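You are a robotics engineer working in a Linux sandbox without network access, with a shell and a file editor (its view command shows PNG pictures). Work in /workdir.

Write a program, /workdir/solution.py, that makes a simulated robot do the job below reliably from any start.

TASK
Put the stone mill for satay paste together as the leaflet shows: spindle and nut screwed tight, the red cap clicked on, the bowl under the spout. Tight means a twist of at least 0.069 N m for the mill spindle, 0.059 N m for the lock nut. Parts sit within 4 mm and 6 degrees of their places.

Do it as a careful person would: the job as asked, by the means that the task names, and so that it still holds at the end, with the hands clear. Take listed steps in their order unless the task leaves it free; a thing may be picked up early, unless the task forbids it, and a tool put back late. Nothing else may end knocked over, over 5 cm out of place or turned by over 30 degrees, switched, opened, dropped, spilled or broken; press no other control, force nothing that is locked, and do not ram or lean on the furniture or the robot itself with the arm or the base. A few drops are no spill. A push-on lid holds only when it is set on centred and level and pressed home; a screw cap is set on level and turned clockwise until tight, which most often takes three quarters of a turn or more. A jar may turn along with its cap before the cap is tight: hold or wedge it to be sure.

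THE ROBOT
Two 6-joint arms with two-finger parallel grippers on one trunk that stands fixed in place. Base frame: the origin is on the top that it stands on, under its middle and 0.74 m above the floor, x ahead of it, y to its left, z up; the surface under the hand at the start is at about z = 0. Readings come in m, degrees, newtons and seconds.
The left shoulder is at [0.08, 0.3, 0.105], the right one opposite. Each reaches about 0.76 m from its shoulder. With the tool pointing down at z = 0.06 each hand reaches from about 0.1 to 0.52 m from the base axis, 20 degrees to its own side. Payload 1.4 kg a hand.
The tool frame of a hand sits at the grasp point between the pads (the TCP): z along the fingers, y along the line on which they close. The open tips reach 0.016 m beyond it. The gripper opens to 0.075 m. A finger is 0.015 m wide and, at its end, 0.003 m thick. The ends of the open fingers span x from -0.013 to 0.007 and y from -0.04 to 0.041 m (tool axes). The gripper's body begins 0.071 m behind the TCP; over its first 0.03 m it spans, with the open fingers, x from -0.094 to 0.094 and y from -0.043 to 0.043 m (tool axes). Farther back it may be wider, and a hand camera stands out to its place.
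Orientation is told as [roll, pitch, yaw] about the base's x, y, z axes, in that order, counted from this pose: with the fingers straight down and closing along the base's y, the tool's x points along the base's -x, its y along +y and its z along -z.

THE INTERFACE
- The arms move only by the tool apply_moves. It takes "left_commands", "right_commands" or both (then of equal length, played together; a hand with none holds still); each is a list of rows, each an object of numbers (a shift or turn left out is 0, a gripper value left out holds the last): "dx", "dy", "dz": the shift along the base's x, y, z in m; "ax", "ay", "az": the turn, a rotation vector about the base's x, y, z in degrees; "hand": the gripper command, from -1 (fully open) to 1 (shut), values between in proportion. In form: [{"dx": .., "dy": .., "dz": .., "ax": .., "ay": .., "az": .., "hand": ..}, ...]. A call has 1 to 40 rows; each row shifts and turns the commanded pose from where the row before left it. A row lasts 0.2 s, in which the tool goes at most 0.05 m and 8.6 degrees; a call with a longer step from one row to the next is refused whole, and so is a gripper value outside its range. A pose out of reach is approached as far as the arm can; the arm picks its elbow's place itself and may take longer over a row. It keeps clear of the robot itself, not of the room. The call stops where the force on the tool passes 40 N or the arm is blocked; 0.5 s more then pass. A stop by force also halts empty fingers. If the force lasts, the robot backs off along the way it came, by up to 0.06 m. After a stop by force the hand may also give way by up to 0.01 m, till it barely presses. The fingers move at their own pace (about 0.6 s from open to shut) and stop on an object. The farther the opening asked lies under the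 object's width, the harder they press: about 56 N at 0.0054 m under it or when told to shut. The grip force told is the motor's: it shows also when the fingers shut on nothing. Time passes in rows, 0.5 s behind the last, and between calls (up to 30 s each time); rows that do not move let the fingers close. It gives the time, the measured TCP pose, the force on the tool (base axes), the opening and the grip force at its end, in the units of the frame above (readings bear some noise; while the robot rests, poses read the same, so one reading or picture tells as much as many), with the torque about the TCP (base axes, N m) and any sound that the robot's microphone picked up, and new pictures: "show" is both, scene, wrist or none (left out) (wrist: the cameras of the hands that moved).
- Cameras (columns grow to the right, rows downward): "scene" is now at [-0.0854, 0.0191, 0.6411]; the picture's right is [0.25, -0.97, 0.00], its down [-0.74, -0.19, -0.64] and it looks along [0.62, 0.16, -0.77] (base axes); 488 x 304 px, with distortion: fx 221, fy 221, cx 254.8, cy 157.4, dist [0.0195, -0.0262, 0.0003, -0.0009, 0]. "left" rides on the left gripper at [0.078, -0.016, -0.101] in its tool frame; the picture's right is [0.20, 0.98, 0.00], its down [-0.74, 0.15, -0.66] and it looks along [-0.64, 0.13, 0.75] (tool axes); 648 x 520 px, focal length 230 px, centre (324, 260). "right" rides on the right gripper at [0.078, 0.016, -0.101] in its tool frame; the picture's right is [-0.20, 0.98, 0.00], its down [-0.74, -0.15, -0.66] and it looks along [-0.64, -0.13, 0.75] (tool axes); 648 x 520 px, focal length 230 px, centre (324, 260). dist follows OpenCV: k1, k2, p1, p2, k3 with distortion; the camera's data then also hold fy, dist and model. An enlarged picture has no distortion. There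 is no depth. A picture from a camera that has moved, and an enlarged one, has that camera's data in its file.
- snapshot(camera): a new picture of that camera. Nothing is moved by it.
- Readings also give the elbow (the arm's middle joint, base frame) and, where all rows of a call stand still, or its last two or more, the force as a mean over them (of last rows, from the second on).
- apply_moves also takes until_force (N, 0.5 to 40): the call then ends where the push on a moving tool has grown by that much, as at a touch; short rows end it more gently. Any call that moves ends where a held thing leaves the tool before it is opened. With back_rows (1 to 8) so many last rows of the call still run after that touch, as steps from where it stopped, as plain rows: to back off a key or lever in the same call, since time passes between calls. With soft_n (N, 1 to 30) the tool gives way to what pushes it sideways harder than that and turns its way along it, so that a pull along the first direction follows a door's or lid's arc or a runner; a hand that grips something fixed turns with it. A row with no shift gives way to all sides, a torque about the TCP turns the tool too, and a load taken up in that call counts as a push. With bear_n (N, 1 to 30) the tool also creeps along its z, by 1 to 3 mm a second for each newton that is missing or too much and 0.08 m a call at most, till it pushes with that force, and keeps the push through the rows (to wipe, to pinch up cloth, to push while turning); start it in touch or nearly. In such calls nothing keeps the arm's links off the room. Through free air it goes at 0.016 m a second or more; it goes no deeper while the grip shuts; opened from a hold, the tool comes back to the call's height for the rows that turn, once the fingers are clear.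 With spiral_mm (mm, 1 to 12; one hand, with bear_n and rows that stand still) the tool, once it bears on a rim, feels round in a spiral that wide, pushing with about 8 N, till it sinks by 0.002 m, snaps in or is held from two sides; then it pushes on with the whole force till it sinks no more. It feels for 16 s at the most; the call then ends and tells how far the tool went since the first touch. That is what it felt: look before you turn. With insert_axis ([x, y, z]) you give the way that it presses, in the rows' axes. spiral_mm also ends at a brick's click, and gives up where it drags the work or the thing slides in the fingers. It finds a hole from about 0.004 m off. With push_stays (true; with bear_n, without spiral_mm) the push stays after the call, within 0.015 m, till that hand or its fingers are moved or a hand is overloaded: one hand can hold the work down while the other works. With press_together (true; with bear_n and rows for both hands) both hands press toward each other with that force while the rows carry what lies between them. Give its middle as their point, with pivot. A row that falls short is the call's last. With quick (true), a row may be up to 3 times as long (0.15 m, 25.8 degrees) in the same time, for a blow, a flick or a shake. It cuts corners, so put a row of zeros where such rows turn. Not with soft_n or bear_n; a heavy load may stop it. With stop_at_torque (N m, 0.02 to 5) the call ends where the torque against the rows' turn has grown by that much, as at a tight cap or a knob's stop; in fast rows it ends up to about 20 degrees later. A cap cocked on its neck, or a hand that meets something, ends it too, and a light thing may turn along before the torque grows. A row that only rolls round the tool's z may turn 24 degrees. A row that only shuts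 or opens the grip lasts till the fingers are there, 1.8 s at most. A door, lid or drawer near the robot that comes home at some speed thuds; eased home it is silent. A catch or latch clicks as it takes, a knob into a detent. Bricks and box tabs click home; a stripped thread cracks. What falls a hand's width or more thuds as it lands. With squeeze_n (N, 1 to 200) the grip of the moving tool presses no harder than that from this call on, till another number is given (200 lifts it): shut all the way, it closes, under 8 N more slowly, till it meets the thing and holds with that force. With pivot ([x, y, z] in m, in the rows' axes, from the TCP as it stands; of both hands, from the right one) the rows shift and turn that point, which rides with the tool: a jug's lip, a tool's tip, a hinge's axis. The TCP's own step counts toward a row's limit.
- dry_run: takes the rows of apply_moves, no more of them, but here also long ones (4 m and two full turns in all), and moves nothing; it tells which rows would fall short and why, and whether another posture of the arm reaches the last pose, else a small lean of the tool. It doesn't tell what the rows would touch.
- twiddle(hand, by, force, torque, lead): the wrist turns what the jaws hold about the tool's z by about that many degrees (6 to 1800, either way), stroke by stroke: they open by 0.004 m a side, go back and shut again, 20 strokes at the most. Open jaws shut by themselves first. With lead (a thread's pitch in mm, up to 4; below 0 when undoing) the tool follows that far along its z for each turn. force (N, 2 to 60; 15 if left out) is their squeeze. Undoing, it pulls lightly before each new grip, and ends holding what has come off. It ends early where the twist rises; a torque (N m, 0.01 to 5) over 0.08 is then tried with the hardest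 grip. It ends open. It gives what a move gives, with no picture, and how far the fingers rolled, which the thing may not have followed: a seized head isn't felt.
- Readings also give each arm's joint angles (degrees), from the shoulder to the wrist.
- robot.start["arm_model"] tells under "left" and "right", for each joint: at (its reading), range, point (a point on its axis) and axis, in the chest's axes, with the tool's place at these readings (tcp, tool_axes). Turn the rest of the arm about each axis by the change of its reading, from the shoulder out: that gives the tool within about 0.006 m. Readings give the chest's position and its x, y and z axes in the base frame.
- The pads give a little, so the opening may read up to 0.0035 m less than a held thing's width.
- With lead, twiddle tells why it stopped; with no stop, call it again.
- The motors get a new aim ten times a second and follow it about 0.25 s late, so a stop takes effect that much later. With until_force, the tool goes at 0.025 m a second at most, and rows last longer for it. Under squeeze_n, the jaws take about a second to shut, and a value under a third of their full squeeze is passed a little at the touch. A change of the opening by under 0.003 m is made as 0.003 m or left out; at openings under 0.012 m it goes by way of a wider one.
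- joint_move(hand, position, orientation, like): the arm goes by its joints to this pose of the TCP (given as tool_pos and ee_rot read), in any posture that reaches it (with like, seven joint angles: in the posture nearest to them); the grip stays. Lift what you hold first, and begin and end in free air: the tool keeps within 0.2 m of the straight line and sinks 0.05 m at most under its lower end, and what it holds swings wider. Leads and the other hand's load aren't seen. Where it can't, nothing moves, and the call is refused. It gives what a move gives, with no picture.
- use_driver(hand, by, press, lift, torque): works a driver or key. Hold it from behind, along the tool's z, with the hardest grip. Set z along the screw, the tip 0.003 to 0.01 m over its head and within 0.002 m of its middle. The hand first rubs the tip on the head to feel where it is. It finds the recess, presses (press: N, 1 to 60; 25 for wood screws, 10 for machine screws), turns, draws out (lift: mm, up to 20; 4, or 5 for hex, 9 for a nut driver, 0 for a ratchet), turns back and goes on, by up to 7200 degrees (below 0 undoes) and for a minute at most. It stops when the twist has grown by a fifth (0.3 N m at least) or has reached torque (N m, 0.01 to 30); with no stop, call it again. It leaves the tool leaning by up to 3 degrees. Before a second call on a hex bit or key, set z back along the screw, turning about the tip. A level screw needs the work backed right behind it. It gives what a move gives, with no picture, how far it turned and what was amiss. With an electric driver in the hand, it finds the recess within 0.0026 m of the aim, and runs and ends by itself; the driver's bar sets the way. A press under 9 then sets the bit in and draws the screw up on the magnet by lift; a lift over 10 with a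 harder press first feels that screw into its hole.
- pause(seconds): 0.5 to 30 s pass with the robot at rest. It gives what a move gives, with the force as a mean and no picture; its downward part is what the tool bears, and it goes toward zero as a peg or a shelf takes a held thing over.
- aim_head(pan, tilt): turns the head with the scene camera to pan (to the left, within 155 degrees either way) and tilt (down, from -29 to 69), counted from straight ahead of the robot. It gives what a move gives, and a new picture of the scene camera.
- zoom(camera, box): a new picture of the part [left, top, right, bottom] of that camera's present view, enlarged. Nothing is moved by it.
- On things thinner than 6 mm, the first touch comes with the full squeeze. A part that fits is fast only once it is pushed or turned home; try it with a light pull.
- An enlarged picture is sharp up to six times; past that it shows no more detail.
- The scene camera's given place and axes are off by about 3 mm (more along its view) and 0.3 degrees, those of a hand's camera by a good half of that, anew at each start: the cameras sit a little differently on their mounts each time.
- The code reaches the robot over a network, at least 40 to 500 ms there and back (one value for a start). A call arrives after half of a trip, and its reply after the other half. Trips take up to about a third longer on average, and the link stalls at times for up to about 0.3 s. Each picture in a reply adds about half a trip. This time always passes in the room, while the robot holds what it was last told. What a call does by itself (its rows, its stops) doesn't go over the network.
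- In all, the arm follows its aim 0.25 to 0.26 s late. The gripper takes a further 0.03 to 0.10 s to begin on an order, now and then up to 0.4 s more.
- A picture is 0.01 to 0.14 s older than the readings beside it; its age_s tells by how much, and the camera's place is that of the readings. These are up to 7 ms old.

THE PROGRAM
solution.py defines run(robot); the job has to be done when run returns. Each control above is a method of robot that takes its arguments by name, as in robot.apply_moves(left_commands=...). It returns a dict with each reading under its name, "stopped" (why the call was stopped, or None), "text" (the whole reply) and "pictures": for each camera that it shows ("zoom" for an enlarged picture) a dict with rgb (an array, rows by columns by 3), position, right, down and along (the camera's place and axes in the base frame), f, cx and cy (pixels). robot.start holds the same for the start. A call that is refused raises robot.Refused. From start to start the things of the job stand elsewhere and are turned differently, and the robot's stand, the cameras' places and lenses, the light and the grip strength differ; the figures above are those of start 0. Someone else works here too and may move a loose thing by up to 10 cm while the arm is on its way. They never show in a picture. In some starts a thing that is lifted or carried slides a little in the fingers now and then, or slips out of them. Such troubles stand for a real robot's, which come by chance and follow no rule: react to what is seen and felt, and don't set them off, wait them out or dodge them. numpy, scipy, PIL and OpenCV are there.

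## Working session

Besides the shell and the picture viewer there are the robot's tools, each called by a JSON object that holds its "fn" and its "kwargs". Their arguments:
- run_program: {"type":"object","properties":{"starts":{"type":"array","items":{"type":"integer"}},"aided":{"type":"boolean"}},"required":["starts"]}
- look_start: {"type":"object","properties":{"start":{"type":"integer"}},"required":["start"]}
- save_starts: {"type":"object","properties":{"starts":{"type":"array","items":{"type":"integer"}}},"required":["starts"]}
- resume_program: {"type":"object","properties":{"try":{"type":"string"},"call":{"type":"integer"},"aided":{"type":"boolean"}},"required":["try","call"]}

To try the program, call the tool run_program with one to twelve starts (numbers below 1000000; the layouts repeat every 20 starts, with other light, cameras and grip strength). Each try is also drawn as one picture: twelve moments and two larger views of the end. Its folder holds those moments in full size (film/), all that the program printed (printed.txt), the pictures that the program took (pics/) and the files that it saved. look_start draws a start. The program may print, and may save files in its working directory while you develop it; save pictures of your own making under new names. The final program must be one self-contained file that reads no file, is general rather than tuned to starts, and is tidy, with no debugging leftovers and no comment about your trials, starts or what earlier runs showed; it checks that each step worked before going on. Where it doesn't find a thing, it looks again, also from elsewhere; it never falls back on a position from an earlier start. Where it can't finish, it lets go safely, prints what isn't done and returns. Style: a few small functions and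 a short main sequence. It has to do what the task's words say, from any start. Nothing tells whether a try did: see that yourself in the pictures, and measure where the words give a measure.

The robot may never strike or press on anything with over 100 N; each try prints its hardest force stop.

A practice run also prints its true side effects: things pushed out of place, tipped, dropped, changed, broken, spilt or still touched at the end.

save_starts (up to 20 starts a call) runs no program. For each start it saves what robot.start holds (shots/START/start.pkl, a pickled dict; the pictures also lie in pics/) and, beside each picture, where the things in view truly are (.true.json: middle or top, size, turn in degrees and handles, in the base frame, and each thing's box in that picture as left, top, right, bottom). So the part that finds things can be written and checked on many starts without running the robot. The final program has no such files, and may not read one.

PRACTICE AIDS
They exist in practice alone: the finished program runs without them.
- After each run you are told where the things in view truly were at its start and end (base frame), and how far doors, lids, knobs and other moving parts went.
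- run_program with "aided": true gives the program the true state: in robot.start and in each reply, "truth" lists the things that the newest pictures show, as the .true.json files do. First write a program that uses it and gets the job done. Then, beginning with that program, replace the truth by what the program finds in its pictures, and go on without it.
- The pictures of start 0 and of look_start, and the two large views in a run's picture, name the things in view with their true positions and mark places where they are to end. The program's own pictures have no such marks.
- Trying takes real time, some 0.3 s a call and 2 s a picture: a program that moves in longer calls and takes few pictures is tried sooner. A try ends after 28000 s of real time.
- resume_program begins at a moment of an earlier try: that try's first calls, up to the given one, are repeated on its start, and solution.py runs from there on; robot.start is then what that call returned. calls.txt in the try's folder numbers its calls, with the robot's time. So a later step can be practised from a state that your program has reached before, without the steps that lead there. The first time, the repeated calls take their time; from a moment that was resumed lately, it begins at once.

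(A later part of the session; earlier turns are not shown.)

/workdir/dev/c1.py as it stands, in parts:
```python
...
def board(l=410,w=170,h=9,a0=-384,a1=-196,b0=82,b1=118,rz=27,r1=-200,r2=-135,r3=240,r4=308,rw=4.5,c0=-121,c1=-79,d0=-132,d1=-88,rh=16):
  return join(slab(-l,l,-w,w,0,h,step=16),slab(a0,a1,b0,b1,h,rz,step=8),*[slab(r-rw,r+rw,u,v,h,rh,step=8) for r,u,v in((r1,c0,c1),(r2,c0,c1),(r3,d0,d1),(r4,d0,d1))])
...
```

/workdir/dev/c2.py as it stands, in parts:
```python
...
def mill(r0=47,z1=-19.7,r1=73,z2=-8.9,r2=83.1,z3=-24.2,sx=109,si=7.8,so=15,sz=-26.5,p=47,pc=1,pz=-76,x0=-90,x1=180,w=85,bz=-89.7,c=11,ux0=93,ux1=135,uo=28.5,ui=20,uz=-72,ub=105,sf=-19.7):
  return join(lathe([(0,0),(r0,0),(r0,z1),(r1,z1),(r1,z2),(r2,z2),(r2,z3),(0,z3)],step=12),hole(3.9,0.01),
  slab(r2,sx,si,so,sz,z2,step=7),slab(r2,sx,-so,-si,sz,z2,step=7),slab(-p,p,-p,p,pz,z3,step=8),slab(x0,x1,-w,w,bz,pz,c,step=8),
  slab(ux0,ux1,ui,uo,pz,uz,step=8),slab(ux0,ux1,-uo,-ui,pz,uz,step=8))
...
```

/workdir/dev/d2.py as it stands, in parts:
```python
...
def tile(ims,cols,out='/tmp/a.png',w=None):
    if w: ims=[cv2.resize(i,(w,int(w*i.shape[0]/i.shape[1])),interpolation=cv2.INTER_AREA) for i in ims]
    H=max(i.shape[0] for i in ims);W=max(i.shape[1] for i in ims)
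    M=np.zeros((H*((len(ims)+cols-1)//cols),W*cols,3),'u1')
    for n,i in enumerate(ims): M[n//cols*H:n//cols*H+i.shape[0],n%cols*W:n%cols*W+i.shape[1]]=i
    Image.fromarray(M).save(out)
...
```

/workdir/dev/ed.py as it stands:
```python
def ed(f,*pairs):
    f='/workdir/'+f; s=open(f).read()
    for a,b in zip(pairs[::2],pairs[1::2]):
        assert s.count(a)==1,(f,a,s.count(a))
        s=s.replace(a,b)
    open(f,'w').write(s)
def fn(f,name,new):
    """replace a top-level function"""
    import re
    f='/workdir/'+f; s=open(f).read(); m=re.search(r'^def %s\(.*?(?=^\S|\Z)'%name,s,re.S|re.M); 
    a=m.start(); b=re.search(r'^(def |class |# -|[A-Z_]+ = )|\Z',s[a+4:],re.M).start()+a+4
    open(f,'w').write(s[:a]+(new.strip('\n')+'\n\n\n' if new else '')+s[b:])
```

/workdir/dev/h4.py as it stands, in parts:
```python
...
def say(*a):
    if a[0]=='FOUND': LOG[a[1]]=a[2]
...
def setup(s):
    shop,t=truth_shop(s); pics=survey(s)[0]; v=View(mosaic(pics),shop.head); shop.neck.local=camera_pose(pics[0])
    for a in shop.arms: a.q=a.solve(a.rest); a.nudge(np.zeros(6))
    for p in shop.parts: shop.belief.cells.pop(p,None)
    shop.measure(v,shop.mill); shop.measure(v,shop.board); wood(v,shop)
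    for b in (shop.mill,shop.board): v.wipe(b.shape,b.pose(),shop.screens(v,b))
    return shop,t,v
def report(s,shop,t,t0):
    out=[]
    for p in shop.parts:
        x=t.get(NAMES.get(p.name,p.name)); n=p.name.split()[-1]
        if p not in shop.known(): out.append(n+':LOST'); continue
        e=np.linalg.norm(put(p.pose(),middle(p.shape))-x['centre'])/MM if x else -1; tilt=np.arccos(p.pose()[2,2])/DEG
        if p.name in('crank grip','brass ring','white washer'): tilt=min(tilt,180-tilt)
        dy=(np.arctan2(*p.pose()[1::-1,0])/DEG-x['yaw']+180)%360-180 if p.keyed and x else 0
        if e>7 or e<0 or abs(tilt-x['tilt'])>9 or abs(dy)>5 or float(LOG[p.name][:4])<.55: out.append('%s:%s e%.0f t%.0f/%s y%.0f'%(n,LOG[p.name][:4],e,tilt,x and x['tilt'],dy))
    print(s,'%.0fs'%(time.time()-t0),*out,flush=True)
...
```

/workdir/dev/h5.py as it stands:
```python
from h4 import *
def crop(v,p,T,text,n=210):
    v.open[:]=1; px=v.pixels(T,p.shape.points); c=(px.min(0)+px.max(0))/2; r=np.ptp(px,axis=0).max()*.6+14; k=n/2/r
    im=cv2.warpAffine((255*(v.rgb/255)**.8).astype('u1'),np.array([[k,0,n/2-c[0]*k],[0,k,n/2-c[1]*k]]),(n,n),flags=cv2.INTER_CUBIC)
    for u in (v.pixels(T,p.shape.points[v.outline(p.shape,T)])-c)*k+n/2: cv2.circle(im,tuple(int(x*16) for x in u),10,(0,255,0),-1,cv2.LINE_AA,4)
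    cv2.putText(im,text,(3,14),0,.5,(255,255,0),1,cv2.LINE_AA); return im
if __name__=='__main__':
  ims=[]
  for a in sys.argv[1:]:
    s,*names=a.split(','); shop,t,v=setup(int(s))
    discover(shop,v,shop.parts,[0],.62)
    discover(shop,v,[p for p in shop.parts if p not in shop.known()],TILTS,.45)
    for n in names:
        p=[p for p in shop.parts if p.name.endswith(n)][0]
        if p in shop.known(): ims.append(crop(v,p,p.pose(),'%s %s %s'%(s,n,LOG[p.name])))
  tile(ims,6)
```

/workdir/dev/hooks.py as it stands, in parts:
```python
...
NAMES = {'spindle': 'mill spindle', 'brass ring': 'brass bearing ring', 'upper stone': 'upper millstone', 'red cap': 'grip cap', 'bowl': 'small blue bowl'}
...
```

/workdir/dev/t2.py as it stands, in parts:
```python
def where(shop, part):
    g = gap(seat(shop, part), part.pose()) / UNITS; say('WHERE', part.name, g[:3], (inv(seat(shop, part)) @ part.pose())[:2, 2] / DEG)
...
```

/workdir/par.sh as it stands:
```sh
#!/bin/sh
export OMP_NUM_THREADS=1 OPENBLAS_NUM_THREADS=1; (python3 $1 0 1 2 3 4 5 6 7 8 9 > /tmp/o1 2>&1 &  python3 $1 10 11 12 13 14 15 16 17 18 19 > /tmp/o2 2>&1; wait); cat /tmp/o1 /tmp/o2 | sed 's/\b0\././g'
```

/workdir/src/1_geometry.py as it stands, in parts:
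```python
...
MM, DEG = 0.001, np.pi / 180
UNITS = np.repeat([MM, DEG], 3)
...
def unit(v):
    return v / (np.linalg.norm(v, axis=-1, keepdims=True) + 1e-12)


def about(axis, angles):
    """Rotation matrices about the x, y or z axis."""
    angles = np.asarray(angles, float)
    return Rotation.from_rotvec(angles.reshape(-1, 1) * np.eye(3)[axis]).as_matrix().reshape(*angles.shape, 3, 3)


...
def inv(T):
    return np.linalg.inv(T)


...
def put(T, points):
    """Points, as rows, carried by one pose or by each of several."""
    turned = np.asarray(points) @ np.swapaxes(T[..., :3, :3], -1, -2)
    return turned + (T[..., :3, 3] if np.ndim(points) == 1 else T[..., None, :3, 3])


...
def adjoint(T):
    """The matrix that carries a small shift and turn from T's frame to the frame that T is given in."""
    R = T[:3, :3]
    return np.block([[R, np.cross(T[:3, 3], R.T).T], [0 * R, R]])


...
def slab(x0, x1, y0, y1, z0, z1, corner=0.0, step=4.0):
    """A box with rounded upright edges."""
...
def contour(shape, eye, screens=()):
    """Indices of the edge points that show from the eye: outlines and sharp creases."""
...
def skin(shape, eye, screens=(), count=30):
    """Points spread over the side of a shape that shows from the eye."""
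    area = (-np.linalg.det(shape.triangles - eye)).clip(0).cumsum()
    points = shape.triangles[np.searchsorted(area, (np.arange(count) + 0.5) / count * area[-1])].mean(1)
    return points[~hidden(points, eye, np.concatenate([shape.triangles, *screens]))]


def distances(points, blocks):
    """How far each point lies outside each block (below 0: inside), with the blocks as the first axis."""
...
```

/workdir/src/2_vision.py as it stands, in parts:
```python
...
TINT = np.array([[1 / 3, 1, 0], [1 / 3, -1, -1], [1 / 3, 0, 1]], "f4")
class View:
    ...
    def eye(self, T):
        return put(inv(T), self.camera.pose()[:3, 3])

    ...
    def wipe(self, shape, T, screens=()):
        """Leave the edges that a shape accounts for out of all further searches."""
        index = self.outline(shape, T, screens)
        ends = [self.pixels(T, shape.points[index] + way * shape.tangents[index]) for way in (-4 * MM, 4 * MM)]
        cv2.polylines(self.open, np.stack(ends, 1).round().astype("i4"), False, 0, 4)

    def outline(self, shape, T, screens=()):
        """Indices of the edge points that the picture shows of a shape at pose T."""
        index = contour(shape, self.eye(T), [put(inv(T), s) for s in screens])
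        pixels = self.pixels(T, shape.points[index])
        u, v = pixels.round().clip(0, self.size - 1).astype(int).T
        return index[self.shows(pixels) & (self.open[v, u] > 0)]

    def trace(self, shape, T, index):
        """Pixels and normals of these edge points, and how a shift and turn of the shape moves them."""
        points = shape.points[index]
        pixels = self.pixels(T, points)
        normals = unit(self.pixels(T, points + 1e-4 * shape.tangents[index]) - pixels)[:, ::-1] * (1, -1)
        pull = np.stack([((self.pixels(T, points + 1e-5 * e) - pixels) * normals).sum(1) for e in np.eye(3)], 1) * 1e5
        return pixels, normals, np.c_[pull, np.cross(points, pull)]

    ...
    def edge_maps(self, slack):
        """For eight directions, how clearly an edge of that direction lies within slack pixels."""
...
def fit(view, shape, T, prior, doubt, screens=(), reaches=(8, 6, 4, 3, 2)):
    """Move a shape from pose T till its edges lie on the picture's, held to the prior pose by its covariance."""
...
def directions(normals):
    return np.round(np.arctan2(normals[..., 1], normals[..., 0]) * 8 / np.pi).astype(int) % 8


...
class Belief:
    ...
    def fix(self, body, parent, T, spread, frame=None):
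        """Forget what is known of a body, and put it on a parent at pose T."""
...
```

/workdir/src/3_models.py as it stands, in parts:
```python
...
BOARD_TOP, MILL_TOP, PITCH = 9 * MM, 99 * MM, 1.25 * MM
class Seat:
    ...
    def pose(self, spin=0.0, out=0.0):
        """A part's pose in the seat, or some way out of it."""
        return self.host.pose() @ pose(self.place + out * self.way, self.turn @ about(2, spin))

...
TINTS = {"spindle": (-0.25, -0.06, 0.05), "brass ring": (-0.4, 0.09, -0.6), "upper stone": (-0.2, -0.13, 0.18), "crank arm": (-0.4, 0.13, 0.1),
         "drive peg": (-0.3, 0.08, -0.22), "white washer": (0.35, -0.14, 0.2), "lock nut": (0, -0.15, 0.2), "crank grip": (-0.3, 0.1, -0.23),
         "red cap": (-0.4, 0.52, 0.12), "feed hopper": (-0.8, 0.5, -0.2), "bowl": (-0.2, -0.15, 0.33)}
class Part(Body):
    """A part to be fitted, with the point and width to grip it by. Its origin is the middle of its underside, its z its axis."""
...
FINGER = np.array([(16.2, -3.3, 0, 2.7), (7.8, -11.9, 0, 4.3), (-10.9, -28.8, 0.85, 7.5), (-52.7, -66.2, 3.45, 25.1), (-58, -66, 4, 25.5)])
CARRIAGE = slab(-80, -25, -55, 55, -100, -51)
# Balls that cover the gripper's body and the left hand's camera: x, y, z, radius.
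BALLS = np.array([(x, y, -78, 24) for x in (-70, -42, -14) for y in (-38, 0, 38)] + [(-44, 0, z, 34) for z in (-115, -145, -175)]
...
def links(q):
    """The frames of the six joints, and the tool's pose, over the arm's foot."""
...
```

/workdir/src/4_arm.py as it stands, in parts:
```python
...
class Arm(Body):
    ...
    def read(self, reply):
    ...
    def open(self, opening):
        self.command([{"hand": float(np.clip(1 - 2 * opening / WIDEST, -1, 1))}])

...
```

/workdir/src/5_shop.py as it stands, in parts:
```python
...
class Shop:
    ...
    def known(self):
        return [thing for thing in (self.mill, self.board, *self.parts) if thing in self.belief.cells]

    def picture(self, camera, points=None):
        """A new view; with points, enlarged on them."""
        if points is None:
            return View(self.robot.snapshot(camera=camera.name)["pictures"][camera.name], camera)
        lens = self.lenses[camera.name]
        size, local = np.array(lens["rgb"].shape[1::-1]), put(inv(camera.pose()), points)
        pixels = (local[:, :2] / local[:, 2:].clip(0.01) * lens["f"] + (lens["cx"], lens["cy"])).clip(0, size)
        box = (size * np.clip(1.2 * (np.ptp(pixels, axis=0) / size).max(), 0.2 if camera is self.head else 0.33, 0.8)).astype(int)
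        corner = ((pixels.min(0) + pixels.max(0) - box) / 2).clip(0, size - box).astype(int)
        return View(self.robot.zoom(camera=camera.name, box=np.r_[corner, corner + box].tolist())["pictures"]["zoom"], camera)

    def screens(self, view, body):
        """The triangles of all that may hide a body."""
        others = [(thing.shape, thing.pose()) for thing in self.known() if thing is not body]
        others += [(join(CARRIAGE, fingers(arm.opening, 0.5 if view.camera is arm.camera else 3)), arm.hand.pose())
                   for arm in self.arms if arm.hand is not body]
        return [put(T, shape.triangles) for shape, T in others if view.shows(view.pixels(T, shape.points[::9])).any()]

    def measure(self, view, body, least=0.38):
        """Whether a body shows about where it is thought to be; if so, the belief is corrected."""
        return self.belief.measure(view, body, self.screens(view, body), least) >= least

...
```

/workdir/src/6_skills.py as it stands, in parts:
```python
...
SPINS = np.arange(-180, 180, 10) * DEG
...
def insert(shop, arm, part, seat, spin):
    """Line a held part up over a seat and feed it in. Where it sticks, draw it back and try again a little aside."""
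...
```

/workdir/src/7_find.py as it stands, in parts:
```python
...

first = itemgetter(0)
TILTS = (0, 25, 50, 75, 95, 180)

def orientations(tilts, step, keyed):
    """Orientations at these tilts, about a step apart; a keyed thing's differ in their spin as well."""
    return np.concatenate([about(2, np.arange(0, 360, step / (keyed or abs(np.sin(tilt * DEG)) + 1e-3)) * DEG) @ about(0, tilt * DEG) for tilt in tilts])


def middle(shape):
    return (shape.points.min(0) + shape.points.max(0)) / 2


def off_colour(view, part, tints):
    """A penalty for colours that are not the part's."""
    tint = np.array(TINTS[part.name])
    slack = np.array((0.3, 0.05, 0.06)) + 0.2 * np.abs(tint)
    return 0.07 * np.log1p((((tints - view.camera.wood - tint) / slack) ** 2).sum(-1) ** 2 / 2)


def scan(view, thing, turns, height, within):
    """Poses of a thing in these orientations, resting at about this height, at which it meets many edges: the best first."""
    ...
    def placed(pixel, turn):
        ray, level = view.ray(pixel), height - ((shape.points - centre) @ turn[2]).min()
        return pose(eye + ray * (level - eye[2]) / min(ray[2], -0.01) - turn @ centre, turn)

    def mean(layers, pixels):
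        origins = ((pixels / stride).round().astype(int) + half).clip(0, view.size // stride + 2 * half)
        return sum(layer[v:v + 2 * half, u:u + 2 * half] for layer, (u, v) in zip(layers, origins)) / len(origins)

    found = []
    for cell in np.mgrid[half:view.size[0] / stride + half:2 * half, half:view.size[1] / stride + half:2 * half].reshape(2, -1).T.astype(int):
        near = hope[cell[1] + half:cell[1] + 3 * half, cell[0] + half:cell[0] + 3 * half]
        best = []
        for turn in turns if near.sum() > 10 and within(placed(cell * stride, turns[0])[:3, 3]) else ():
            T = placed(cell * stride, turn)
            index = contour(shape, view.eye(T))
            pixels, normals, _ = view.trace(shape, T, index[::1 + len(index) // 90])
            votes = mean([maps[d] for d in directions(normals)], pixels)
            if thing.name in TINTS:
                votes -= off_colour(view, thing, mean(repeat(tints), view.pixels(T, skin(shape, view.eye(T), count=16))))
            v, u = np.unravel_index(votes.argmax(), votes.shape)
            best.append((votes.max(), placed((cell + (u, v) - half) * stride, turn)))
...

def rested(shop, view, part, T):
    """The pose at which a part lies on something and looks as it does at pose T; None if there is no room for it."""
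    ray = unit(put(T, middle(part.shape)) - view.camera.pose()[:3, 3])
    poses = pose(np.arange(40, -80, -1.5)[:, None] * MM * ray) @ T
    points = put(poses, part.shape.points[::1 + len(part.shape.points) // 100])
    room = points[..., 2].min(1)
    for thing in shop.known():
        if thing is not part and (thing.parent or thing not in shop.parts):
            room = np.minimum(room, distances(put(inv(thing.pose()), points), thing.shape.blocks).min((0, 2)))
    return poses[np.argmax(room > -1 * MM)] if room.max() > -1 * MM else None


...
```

View /tmp/a.png

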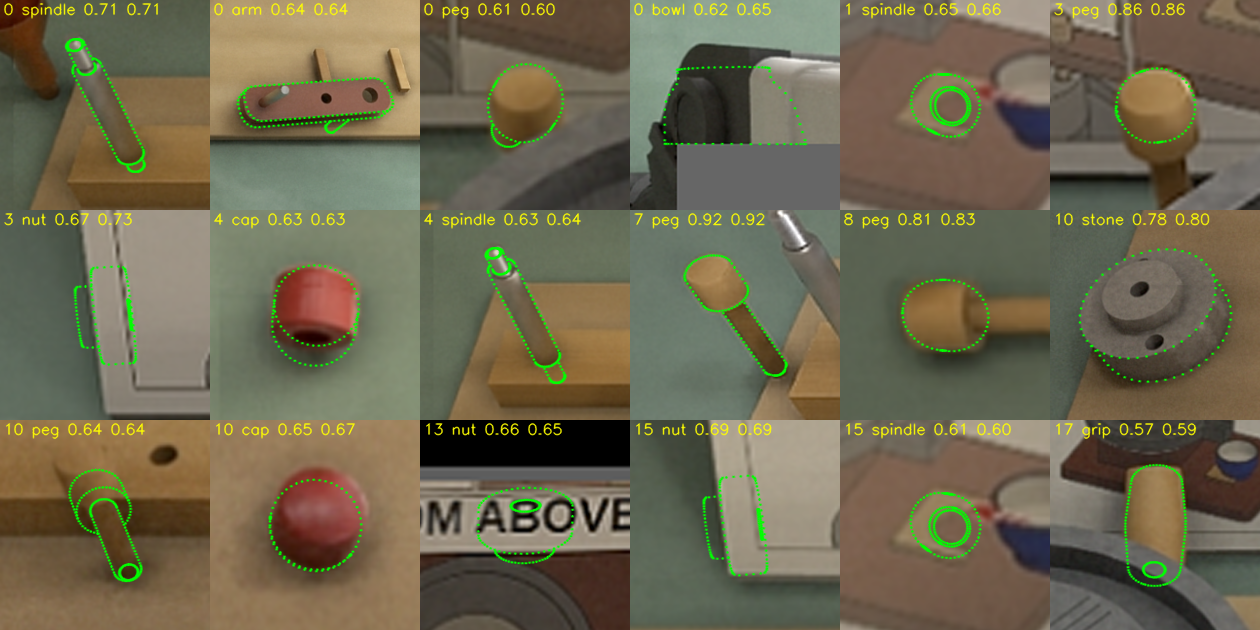

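```bash
cd /workdir; python3 - <<'E'
import sys; sys.path.insert(0,'dev')
from ed import *
ed('src/3_models.py','CARRIAGE = slab(-80, -25, -55, 55, -100, -51)\n','CARRIAGE, LIMB = slab(-80, -25, -55, 55, -100, -51), slab(-30, 270, -30, 30, -32, 32, step=30)\n')
ed('src/5_shop.py','''        return [put(T, shape.triangles) for shape''','''        others += [(LIMB, arm.parent.pose() @ frame) for arm in self.arms for frame in links(arm.q + arm.offsets)[1:3]]
        return [put(T, shape.triangles) for shape''')
s=open('src/7_find.py').read()
s=s[:s.index('def rested(')]+'''def supported(shop, view, part, T):
    """The pose at which a part lies on something and looks as it does at pose T; None if there is no such place."""
    ray = unit(put(T, middle(part.shape)) - view.camera.pose()[:3, 3])
    poses = pose(np.arange(50, -60, -1.5)[:, None] * MM * ray) @ T
    points = put(poses, part.shape.points[::1 + len(part.shape.points) // 60])
    room = points[..., 2].min(1)
    for thing in (shop.board, shop.mill, *filter(Part.fitted, shop.parts)):
        blocks = thing.shape.blocks[:1 if part is shop.spindle and thing is shop.board else None]
        room = np.minimum(room, distances(put(inv(thing.pose()), points), blocks).min((0, 2)))
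    first_free = np.argmax(room > -1 * MM)
    return poses[first_free] if first_free and shop.in_reach(points[first_free, points[0, :, 2].argmin()]) else None


def judge(shop, view, part, T, screens):
    """Fit a part to a view from a pose, and weigh how well and over what length it agrees in outline and colour."""
    frame = adjoint(pose(middle(part.shape)))
    for reaches in ((12, 8, 6, 4), (5, 3, 2)):
        best = fit(view, part.shape, T, T, frame @ np.diag((np.array((5, 5, 4, 8, 8, 8)) * UNITS) ** 2) @ frame.T, screens, reaches)
        T = best.pose
    tints = view.tints(T, skin(part.shape, view.eye(T), [put(inv(T), screen) for screen in screens]))
    if len(tints) < 8 or not best.count:
        return Match(-1.0, 0.0, T)
    pixels = view.pixels(T, part.shape.points[view.outline(part.shape, T, screens)])
    length = len(np.unique(pixels * np.linalg.norm(view.eye(T)) / view.f // (3 * MM), axis=0))
    score = best.score - off_colour(view, part, tints.mean(0))
    return Match((score - 0.35 - 0.05 * (T[2, 2] < 0.93)) * length, score, T)


def likeliest(shop, view, part, starts):
    """The best match of a part, from these poses, that has something to lie on."""
    screens = shop.screens(view, part)
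    for match in sorted((judge(shop, view, part, T, screens) for T in starts), key=first, reverse=True):
        T = supported(shop, view, part, match.pose)
        if T is not None:
            return match._replace(pose=T)
    return Match(-1.0, 0.0, None)


def twins(shop, part, T):
    """A pose, and the others about the same middle that a part could be mistaken for."""
    turns = T[:3, :3] @ (about(2, SPINS) if part is shop.stone else about(2 if part.keyed else 0, (0, np.pi)))
    turns = turns if part.keyed else np.r_[turns, orientations(TILTS, 25, False)]
    return pose(put(T, middle(part.shape)), turns) @ pose(-middle(part.shape))


def adopt(shop, view, part, T):
    """Settle how a part lies that shows at about this pose, and take it into the belief. Returns the match's score."""
    match = likeliest(shop, view, part, twins(shop, part, T))
    if match.score > 0.5 and match.weight > 4:
        shop.belief.fix(part, None, match.pose, (12, 12, 7, 5, 5, 5), pose(put(match.pose, middle(part.shape))))
        shop.measure(view, part)
        view.wipe(part.shape, part.pose(), shop.screens(view, part))
        say('FOUND', part.name, '%.2f %.0f' % (match.score, match.weight), put(part.pose(), middle(part.shape)) / MM, 'tilt %.0f' % (np.arccos(part.pose()[2, 2]) / DEG))
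    return match.score


def spot(shop, view, part):
    """The best match of a part anywhere on the table or the mill."""
    turns = orientations((0, 100, -100), 10, True) if part is shop.crank else orientations(TILTS[:1 if part.keyed else None], 20, False)
    starts = scan(view, part, turns, 7 * MM, shop.in_reach)[:30]
    starts += scan(view, part, turns, MILL_TOP, lambda place: np.linalg.norm(place - shop.mill.pose()[:3, 3]) < 0.13)[:6]
    return likeliest(shop, view, part, starts)


def discover(shop, view, parts):
    """Search a view for these parts, and take the clearest matches first."""
    for match, part in sorted(((spot(shop, view, part), part) for part in parts), key=lambda pair: -pair[0].score):
        if match.score > 0.4:
            adopt(shop, view, part, match.pose)
'''
s=s.replace('first = itemgetter(0)\n','Match, first = namedtuple("Match", "weight score pose"), itemgetter(0)\n').replace('within(placed(cell * stride, turns[0])[:3, 3])','within(placed(cell * stride, turns[0])[:3, 3], 0.06)').replace('lambda place: np.linalg.norm(place - shop.mill.pose()[:3, 3]) < 0.13','lambda place, margin: np.linalg.norm(place - shop.mill.pose()[:3, 3]) < 0.08 + margin')
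open('src/7_find.py','w').write(s)
ed('src/5_shop.py','''    def picture(self''','''    def in_reach(self, places, margin=0.0):
        """Whether places are within the part of the table that lies between the robot and the leaflet."""
        x, y, _ = put(inv(self.board.pose()), places).T if self.board in self.known() else np.zeros(3)
        return (y < np.where(np.abs(x) < 0.3, 0.2, 0.27) + margin) & (np.abs(places[..., :2] - (0.36, 0)) < np.add((0.33, 0.65), margin)).all(-1)

    def picture(self''')
ed('dev/h4.py','''    discover(shop,v,shop.parts,[0],.62)
    discover(shop,v,[p for p in shop.parts if p not in shop.known()],TILTS,.45)
''','''    discover(shop,v,shop.parts)
''',"LOG[p.name][:4],e","LOG[p.name],e","<.55","<.6")
ed('dev/h5.py','''    discover(shop,v,shop.parts,[0],.62)
    discover(shop,v,[p for p in shop.parts if p not in shop.known()],TILTS,.45)
''','''    discover(shop,v,[p for p in shop.parts if p.name.split()[-1] in names])
''')
E
./par.sh dev/h4.py
```

```text
0 58s peg:LOST nut:.80 19 e3 t10/0 y0 grip:.82 24 e8 t3/0 y0
1 60s spindle:.66 18 e8 t6/0 y0
2 56s hopper:.58 19 e4 t1/0 y0
3 58s nut:.74 12 e539 t84/0 y0
4 59s
5 58s
6 55s nut:.79 17 e7 t13/13 y0
7 51s peg:.95 30 e13 t1/0 y0 washer:LOST nut:.76 17 e8 t62/0 y0
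8 43s peg:.80 25 e6 t59/84 y0 washer:.92 14 e376 t89/0 y0
9 41s arm:.87 56 e7 t15/8 y1 washer:.75 15 e2 t14/0 y0
10 60s spindle:.69 18 e6 t10/0 y0
11 60s spindle:.65 14 e8 t5/0 y0 washer:.77 17 e0 t15/0 y0
12 58s grip:.87 31 e7 t1/0 y0
13 62s nut:.64 5 e163 t26/0 y0
14 57s
15 57s nut:.70 11 e400 t95/90 y0
16 53s
17 49s nut:.64 12 e8 t73/0 y0
18 40s nut:.78 15 e8 t26/14 y0
19 40s spindle:.65 14 e1 t174/0 y0 peg:.93 30 e15 t1/0 y0
```

```bash
cd /workdir; cat > dev/h6.py <<'E'
from h5 import *
ims=[]
for a in sys.argv[1:]:
    s,n=a.split(','); shop,t,v=setup(int(s)); p=[p for p in shop.parts if p.name.endswith(n)][0]; op=v.open.copy()
    m=spot(shop,v,p); 
    x=t[NAMES.get(p.name,p.name)]; T=pose(np.array(x['centre'])-middle(p.shape))
    ms=sorted([judge(shop,v,p,S,shop.screens(v,p)) for S in twins(shop,p,T)],key=first); b=ms[-1]
    sup=supported(shop,v,p,b.pose)
    print(a,'tint',v.tints(b.pose,skin(p.shape,v.eye(b.pose))).mean(0)-v.camera.wood,'sup',sup is not None,'tilt %.0f'%(np.arccos(b.pose[2,2])/DEG))
    if m.pose is not None: ims.append(crop(v,p,m.pose,'%s spot %.2f %.0f'%(a,m.score,m.weight)))
    ims.append(crop(v,p,b.pose,'true %.2f %.0f'%(b.score,b.weight)))
tile(ims,6)
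E
python3 dev/h6.py 3,nut 13,nut 15,nut 17,nut 7,nut 7,washer 8,washer 8,peg 19,spindle
```

```text
3,nut tint [ 0.08 -0.21  0.27] sup True tilt 6
13,nut tint [ 0.12 -0.2   0.31] sup True tilt 10
15,nut tint [ 0.03 -0.21  0.26] sup True tilt 93
17,nut tint [-0.14 -0.1   0.19] sup True tilt 7
7,nut tint [ 0.05 -0.15  0.24] sup True tilt 6
7,washer tint [ 0.33 -0.12  0.22] sup True tilt 3
8,washer tint [ 0.39 -0.12  0.19] sup True tilt 6
8,peg tint [-0.28  0.07 -0.18] sup True tilt 57
19,spindle tint [-0.3  -0.02  0.03] sup True tilt 1
```

View /tmp/a.png

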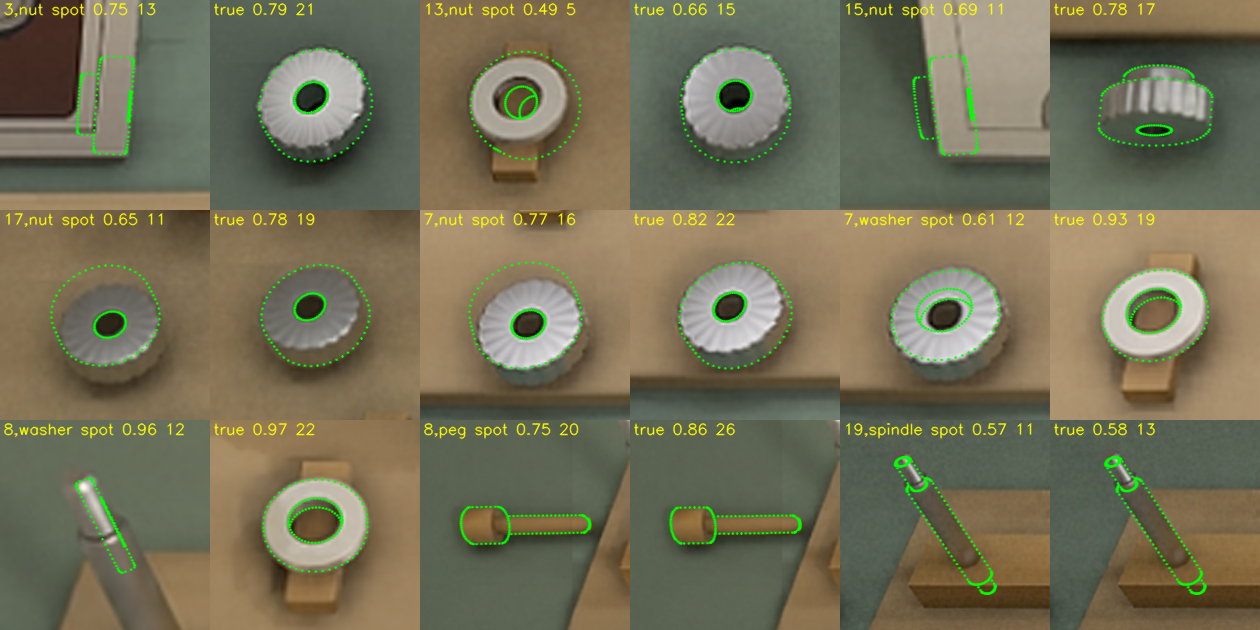

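```bash
cd /workdir; python3 - <<'E'
import sys; sys.path.insert(0,'dev')
from ed import *
fn('src/7_find.py','scan','''
def weigh(view, T, pixels, score):
    """The weight of a match: how well it agrees, over what length, and less for a thing that does not stand upright."""
    length = len(np.unique(pixels * np.linalg.norm(view.eye(T)) / view.f // (3 * MM), axis=0))
    return (score - 0.05 * (T[2, 2] < 0.99) - 0.05 * (T[2, 2] < -0.5)) * length


def scan(view, thing, turns, height, within):
    """Poses of a thing in these orientations, resting at about this height, at which it meets many edges: the best first."""
    shape, eye, stride = thing.shape, view.camera.pose()[:3, 3], 1 + int(view.f > 500)
    half, centre = int(0.07 * view.f / stride), middle(shape)
    maps = view.edge_maps(stride + 1)[:, ::stride, ::stride]
    maps = np.array([np.pad(np.where(view.open[::stride, ::stride], m - 0.5 * cv2.blur(m, (15, 15)), 0.35), 2 * half) for m in maps])
    tints = np.pad(view.logs[::stride, ::stride] @ TINT, ((2 * half,) * 2, (2 * half,) * 2, (0, 0)))
    hope = maps.max(0) > 0.36
    if thing.name in TINTS:
        hope &= cv2.erode(off_colour(view, thing, cv2.blur(tints, (3, 3))), np.ones((7, 7))) < 0.08

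    def placed(pixel, turn):
        ray, level = view.ray(pixel), height - ((shape.points - centre) @ turn[2]).min()
        return pose(eye + ray * (level - eye[2]) / min(ray[2], -0.01) - turn @ centre, turn)

    def mean(layers, pixels):
        origins = ((pixels / stride).round().astype(int) + half).clip(0, view.size // stride + 2 * half)
        return sum(layer[v:v + 2 * half, u:u + 2 * half] for layer, (u, v) in zip(layers, origins)) / len(origins)

    def best_in(cell, turn):
        T = placed(cell * stride, turn)
        index = contour(shape, view.eye(T))
        pixels, normals, _ = view.trace(shape, T, index[::1 + len(index) // 90])
        votes = mean([maps[d] for d in directions(normals)], pixels)
        if thing.name in TINTS:
            votes -= off_colour(view, thing, mean(repeat(tints), view.pixels(T, skin(shape, view.eye(T), count=16))))
        v, u = np.unravel_index(votes.argmax(), votes.shape)
        return weigh(view, T, view.pixels(T, shape.points[index]), votes.max() - 0.25), placed((cell + (u, v) - half) * stride, turn)

    found = []
    for u, v in np.mgrid[half:maps.shape[2] - 3 * half:2 * half, half:maps.shape[1] - 3 * half:2 * half].reshape(2, -1).T:
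        if hope[v + half:v + 3 * half, u + half:u + 3 * half].sum() > 10 and within(placed((u * stride, v * stride), turns[0])[:3, 3], 0.07):
            best = [pair for pair in (best_in(np.array((u, v)), turn) for turn in turns) if within(put(pair[1], centre), 0.025)]
            found += best[:1] + sorted(best[1:], key=first)[-3:]
    return [T for _, T in sorted(found, key=first, reverse=True)]
''')
fn('src/7_find.py','judge','''
def judge(shop, view, part, T, screens):
    """Fit a part to a view from a pose, and see how well it agrees in outline and colour."""
    tilt = 0.5 if T[2, 2] > 0.999 and part is not shop.crank else 8
    root = adjoint(pose(middle(part.shape))) * (5, 5, 4, tilt, tilt, 8) * UNITS
    for reaches in ((12, 8, 6, 4), (5, 3, 2)):
        best = fit(view, part.shape, T, T, root @ root.T, screens, reaches)
        T = best.pose
    tints = view.tints(T, skin(part.shape, view.eye(T), [put(inv(T), screen) for screen in screens]))
    if len(tints) < 8 or not best.count:
        return Match(-np.inf, 0.0, T)
    score = best.score - off_colour(view, part, tints.mean(0))
    return Match(weigh(view, T, view.pixels(T, part.shape.points[view.outline(part.shape, T, screens)]), score - 0.35), score, T)
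''')
ed('src/7_find.py','TILTS = (0, 25, 50, 75, 95, 180)','TILTS = (0, 18, 45, 72, 92, 180)','shop.in_reach)[:30]','shop.in_reach)[:50]','Match(-1.0, 0.0, None)','Match(-np.inf, 0.0, None)',
'''        shop.belief.fix(part, None, match.pose, (12, 12, 7, 5, 5, 5), pose(put(match.pose, middle(part.shape))))
''','''        tilt = 4 if match.pose[2, 2] > 0.99 else 12
        shop.belief.fix(part, None, match.pose, (12, 12, 7, tilt, tilt, 12), pose(put(match.pose, middle(part.shape))))
''')
E
./par.sh dev/h4.py
```

```text
Still running in the background as job /tmp/bash_jobs.1000/79ec6bfe267e (pid 5643).
```

```bash
cd /workdir; cat /tmp/bash_jobs.1000/79ec6bfe267e/stdout | tail -60; wc -l src/*.py; cat par.sh
```

```text
0 47s peg:.68 6 e37 t39/0 y0 washer:LOST nut:.80 17 e2 t11/0 y0
1 59s spindle:.59 14 e4 t2/0 y0
2 65s hopper:.57 18 e4 t1/0 y0
3 62s
4 69s
5 74s
6 92s
7 71s peg:.95 32 e15 t3/0 y0 washer:LOST
8 75s spindle:.72 15 e10 t171/0 y0 peg:.83 25 e8 t55/84 y0 cap:.80 10 e6 t1/36 y0
9 68s arm:.84 53 e8 t26/8 y4
10 48s
11 58s
12 68s
13 64s spindle:.58 12 e3 t1/0 y0 stone:.55 36 e6 t7/7 y180
14 70s
15 77s nut:.69 11 e400 t96/90 y0
16 85s
17 67s arm:.82 64 e6 t32/16 y1 washer:LOST
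18 72s nut:.77 14 e6 t26/14 y0 cap:.85 15 e7 t5/0 y0
19 70s spindle:.57 11 e4 t1/0 y0 peg:.93 32 e15 t2/0 y0
  157 src/1_geometry.py
  225 src/2_vision.py
  142 src/3_models.py
  127 src/4_arm.py
   78 src/5_shop.py
  377 src/6_skills.py
  134 src/7_find.py
   48 src/8_main.py
 1288 total
#!/bin/sh
export OMP_NUM_THREADS=1 OPENBLAS_NUM_THREADS=1; (python3 $1 0 1 2 3 4 5 6 7 8 9 > /tmp/o1 2>&1 &  python3 $1 10 11 12 13 14 15 16 17 18 19 > /tmp/o2 2>&1; wait); cat /tmp/o1 /tmp/o2 | sed 's/\b0\././g'
```

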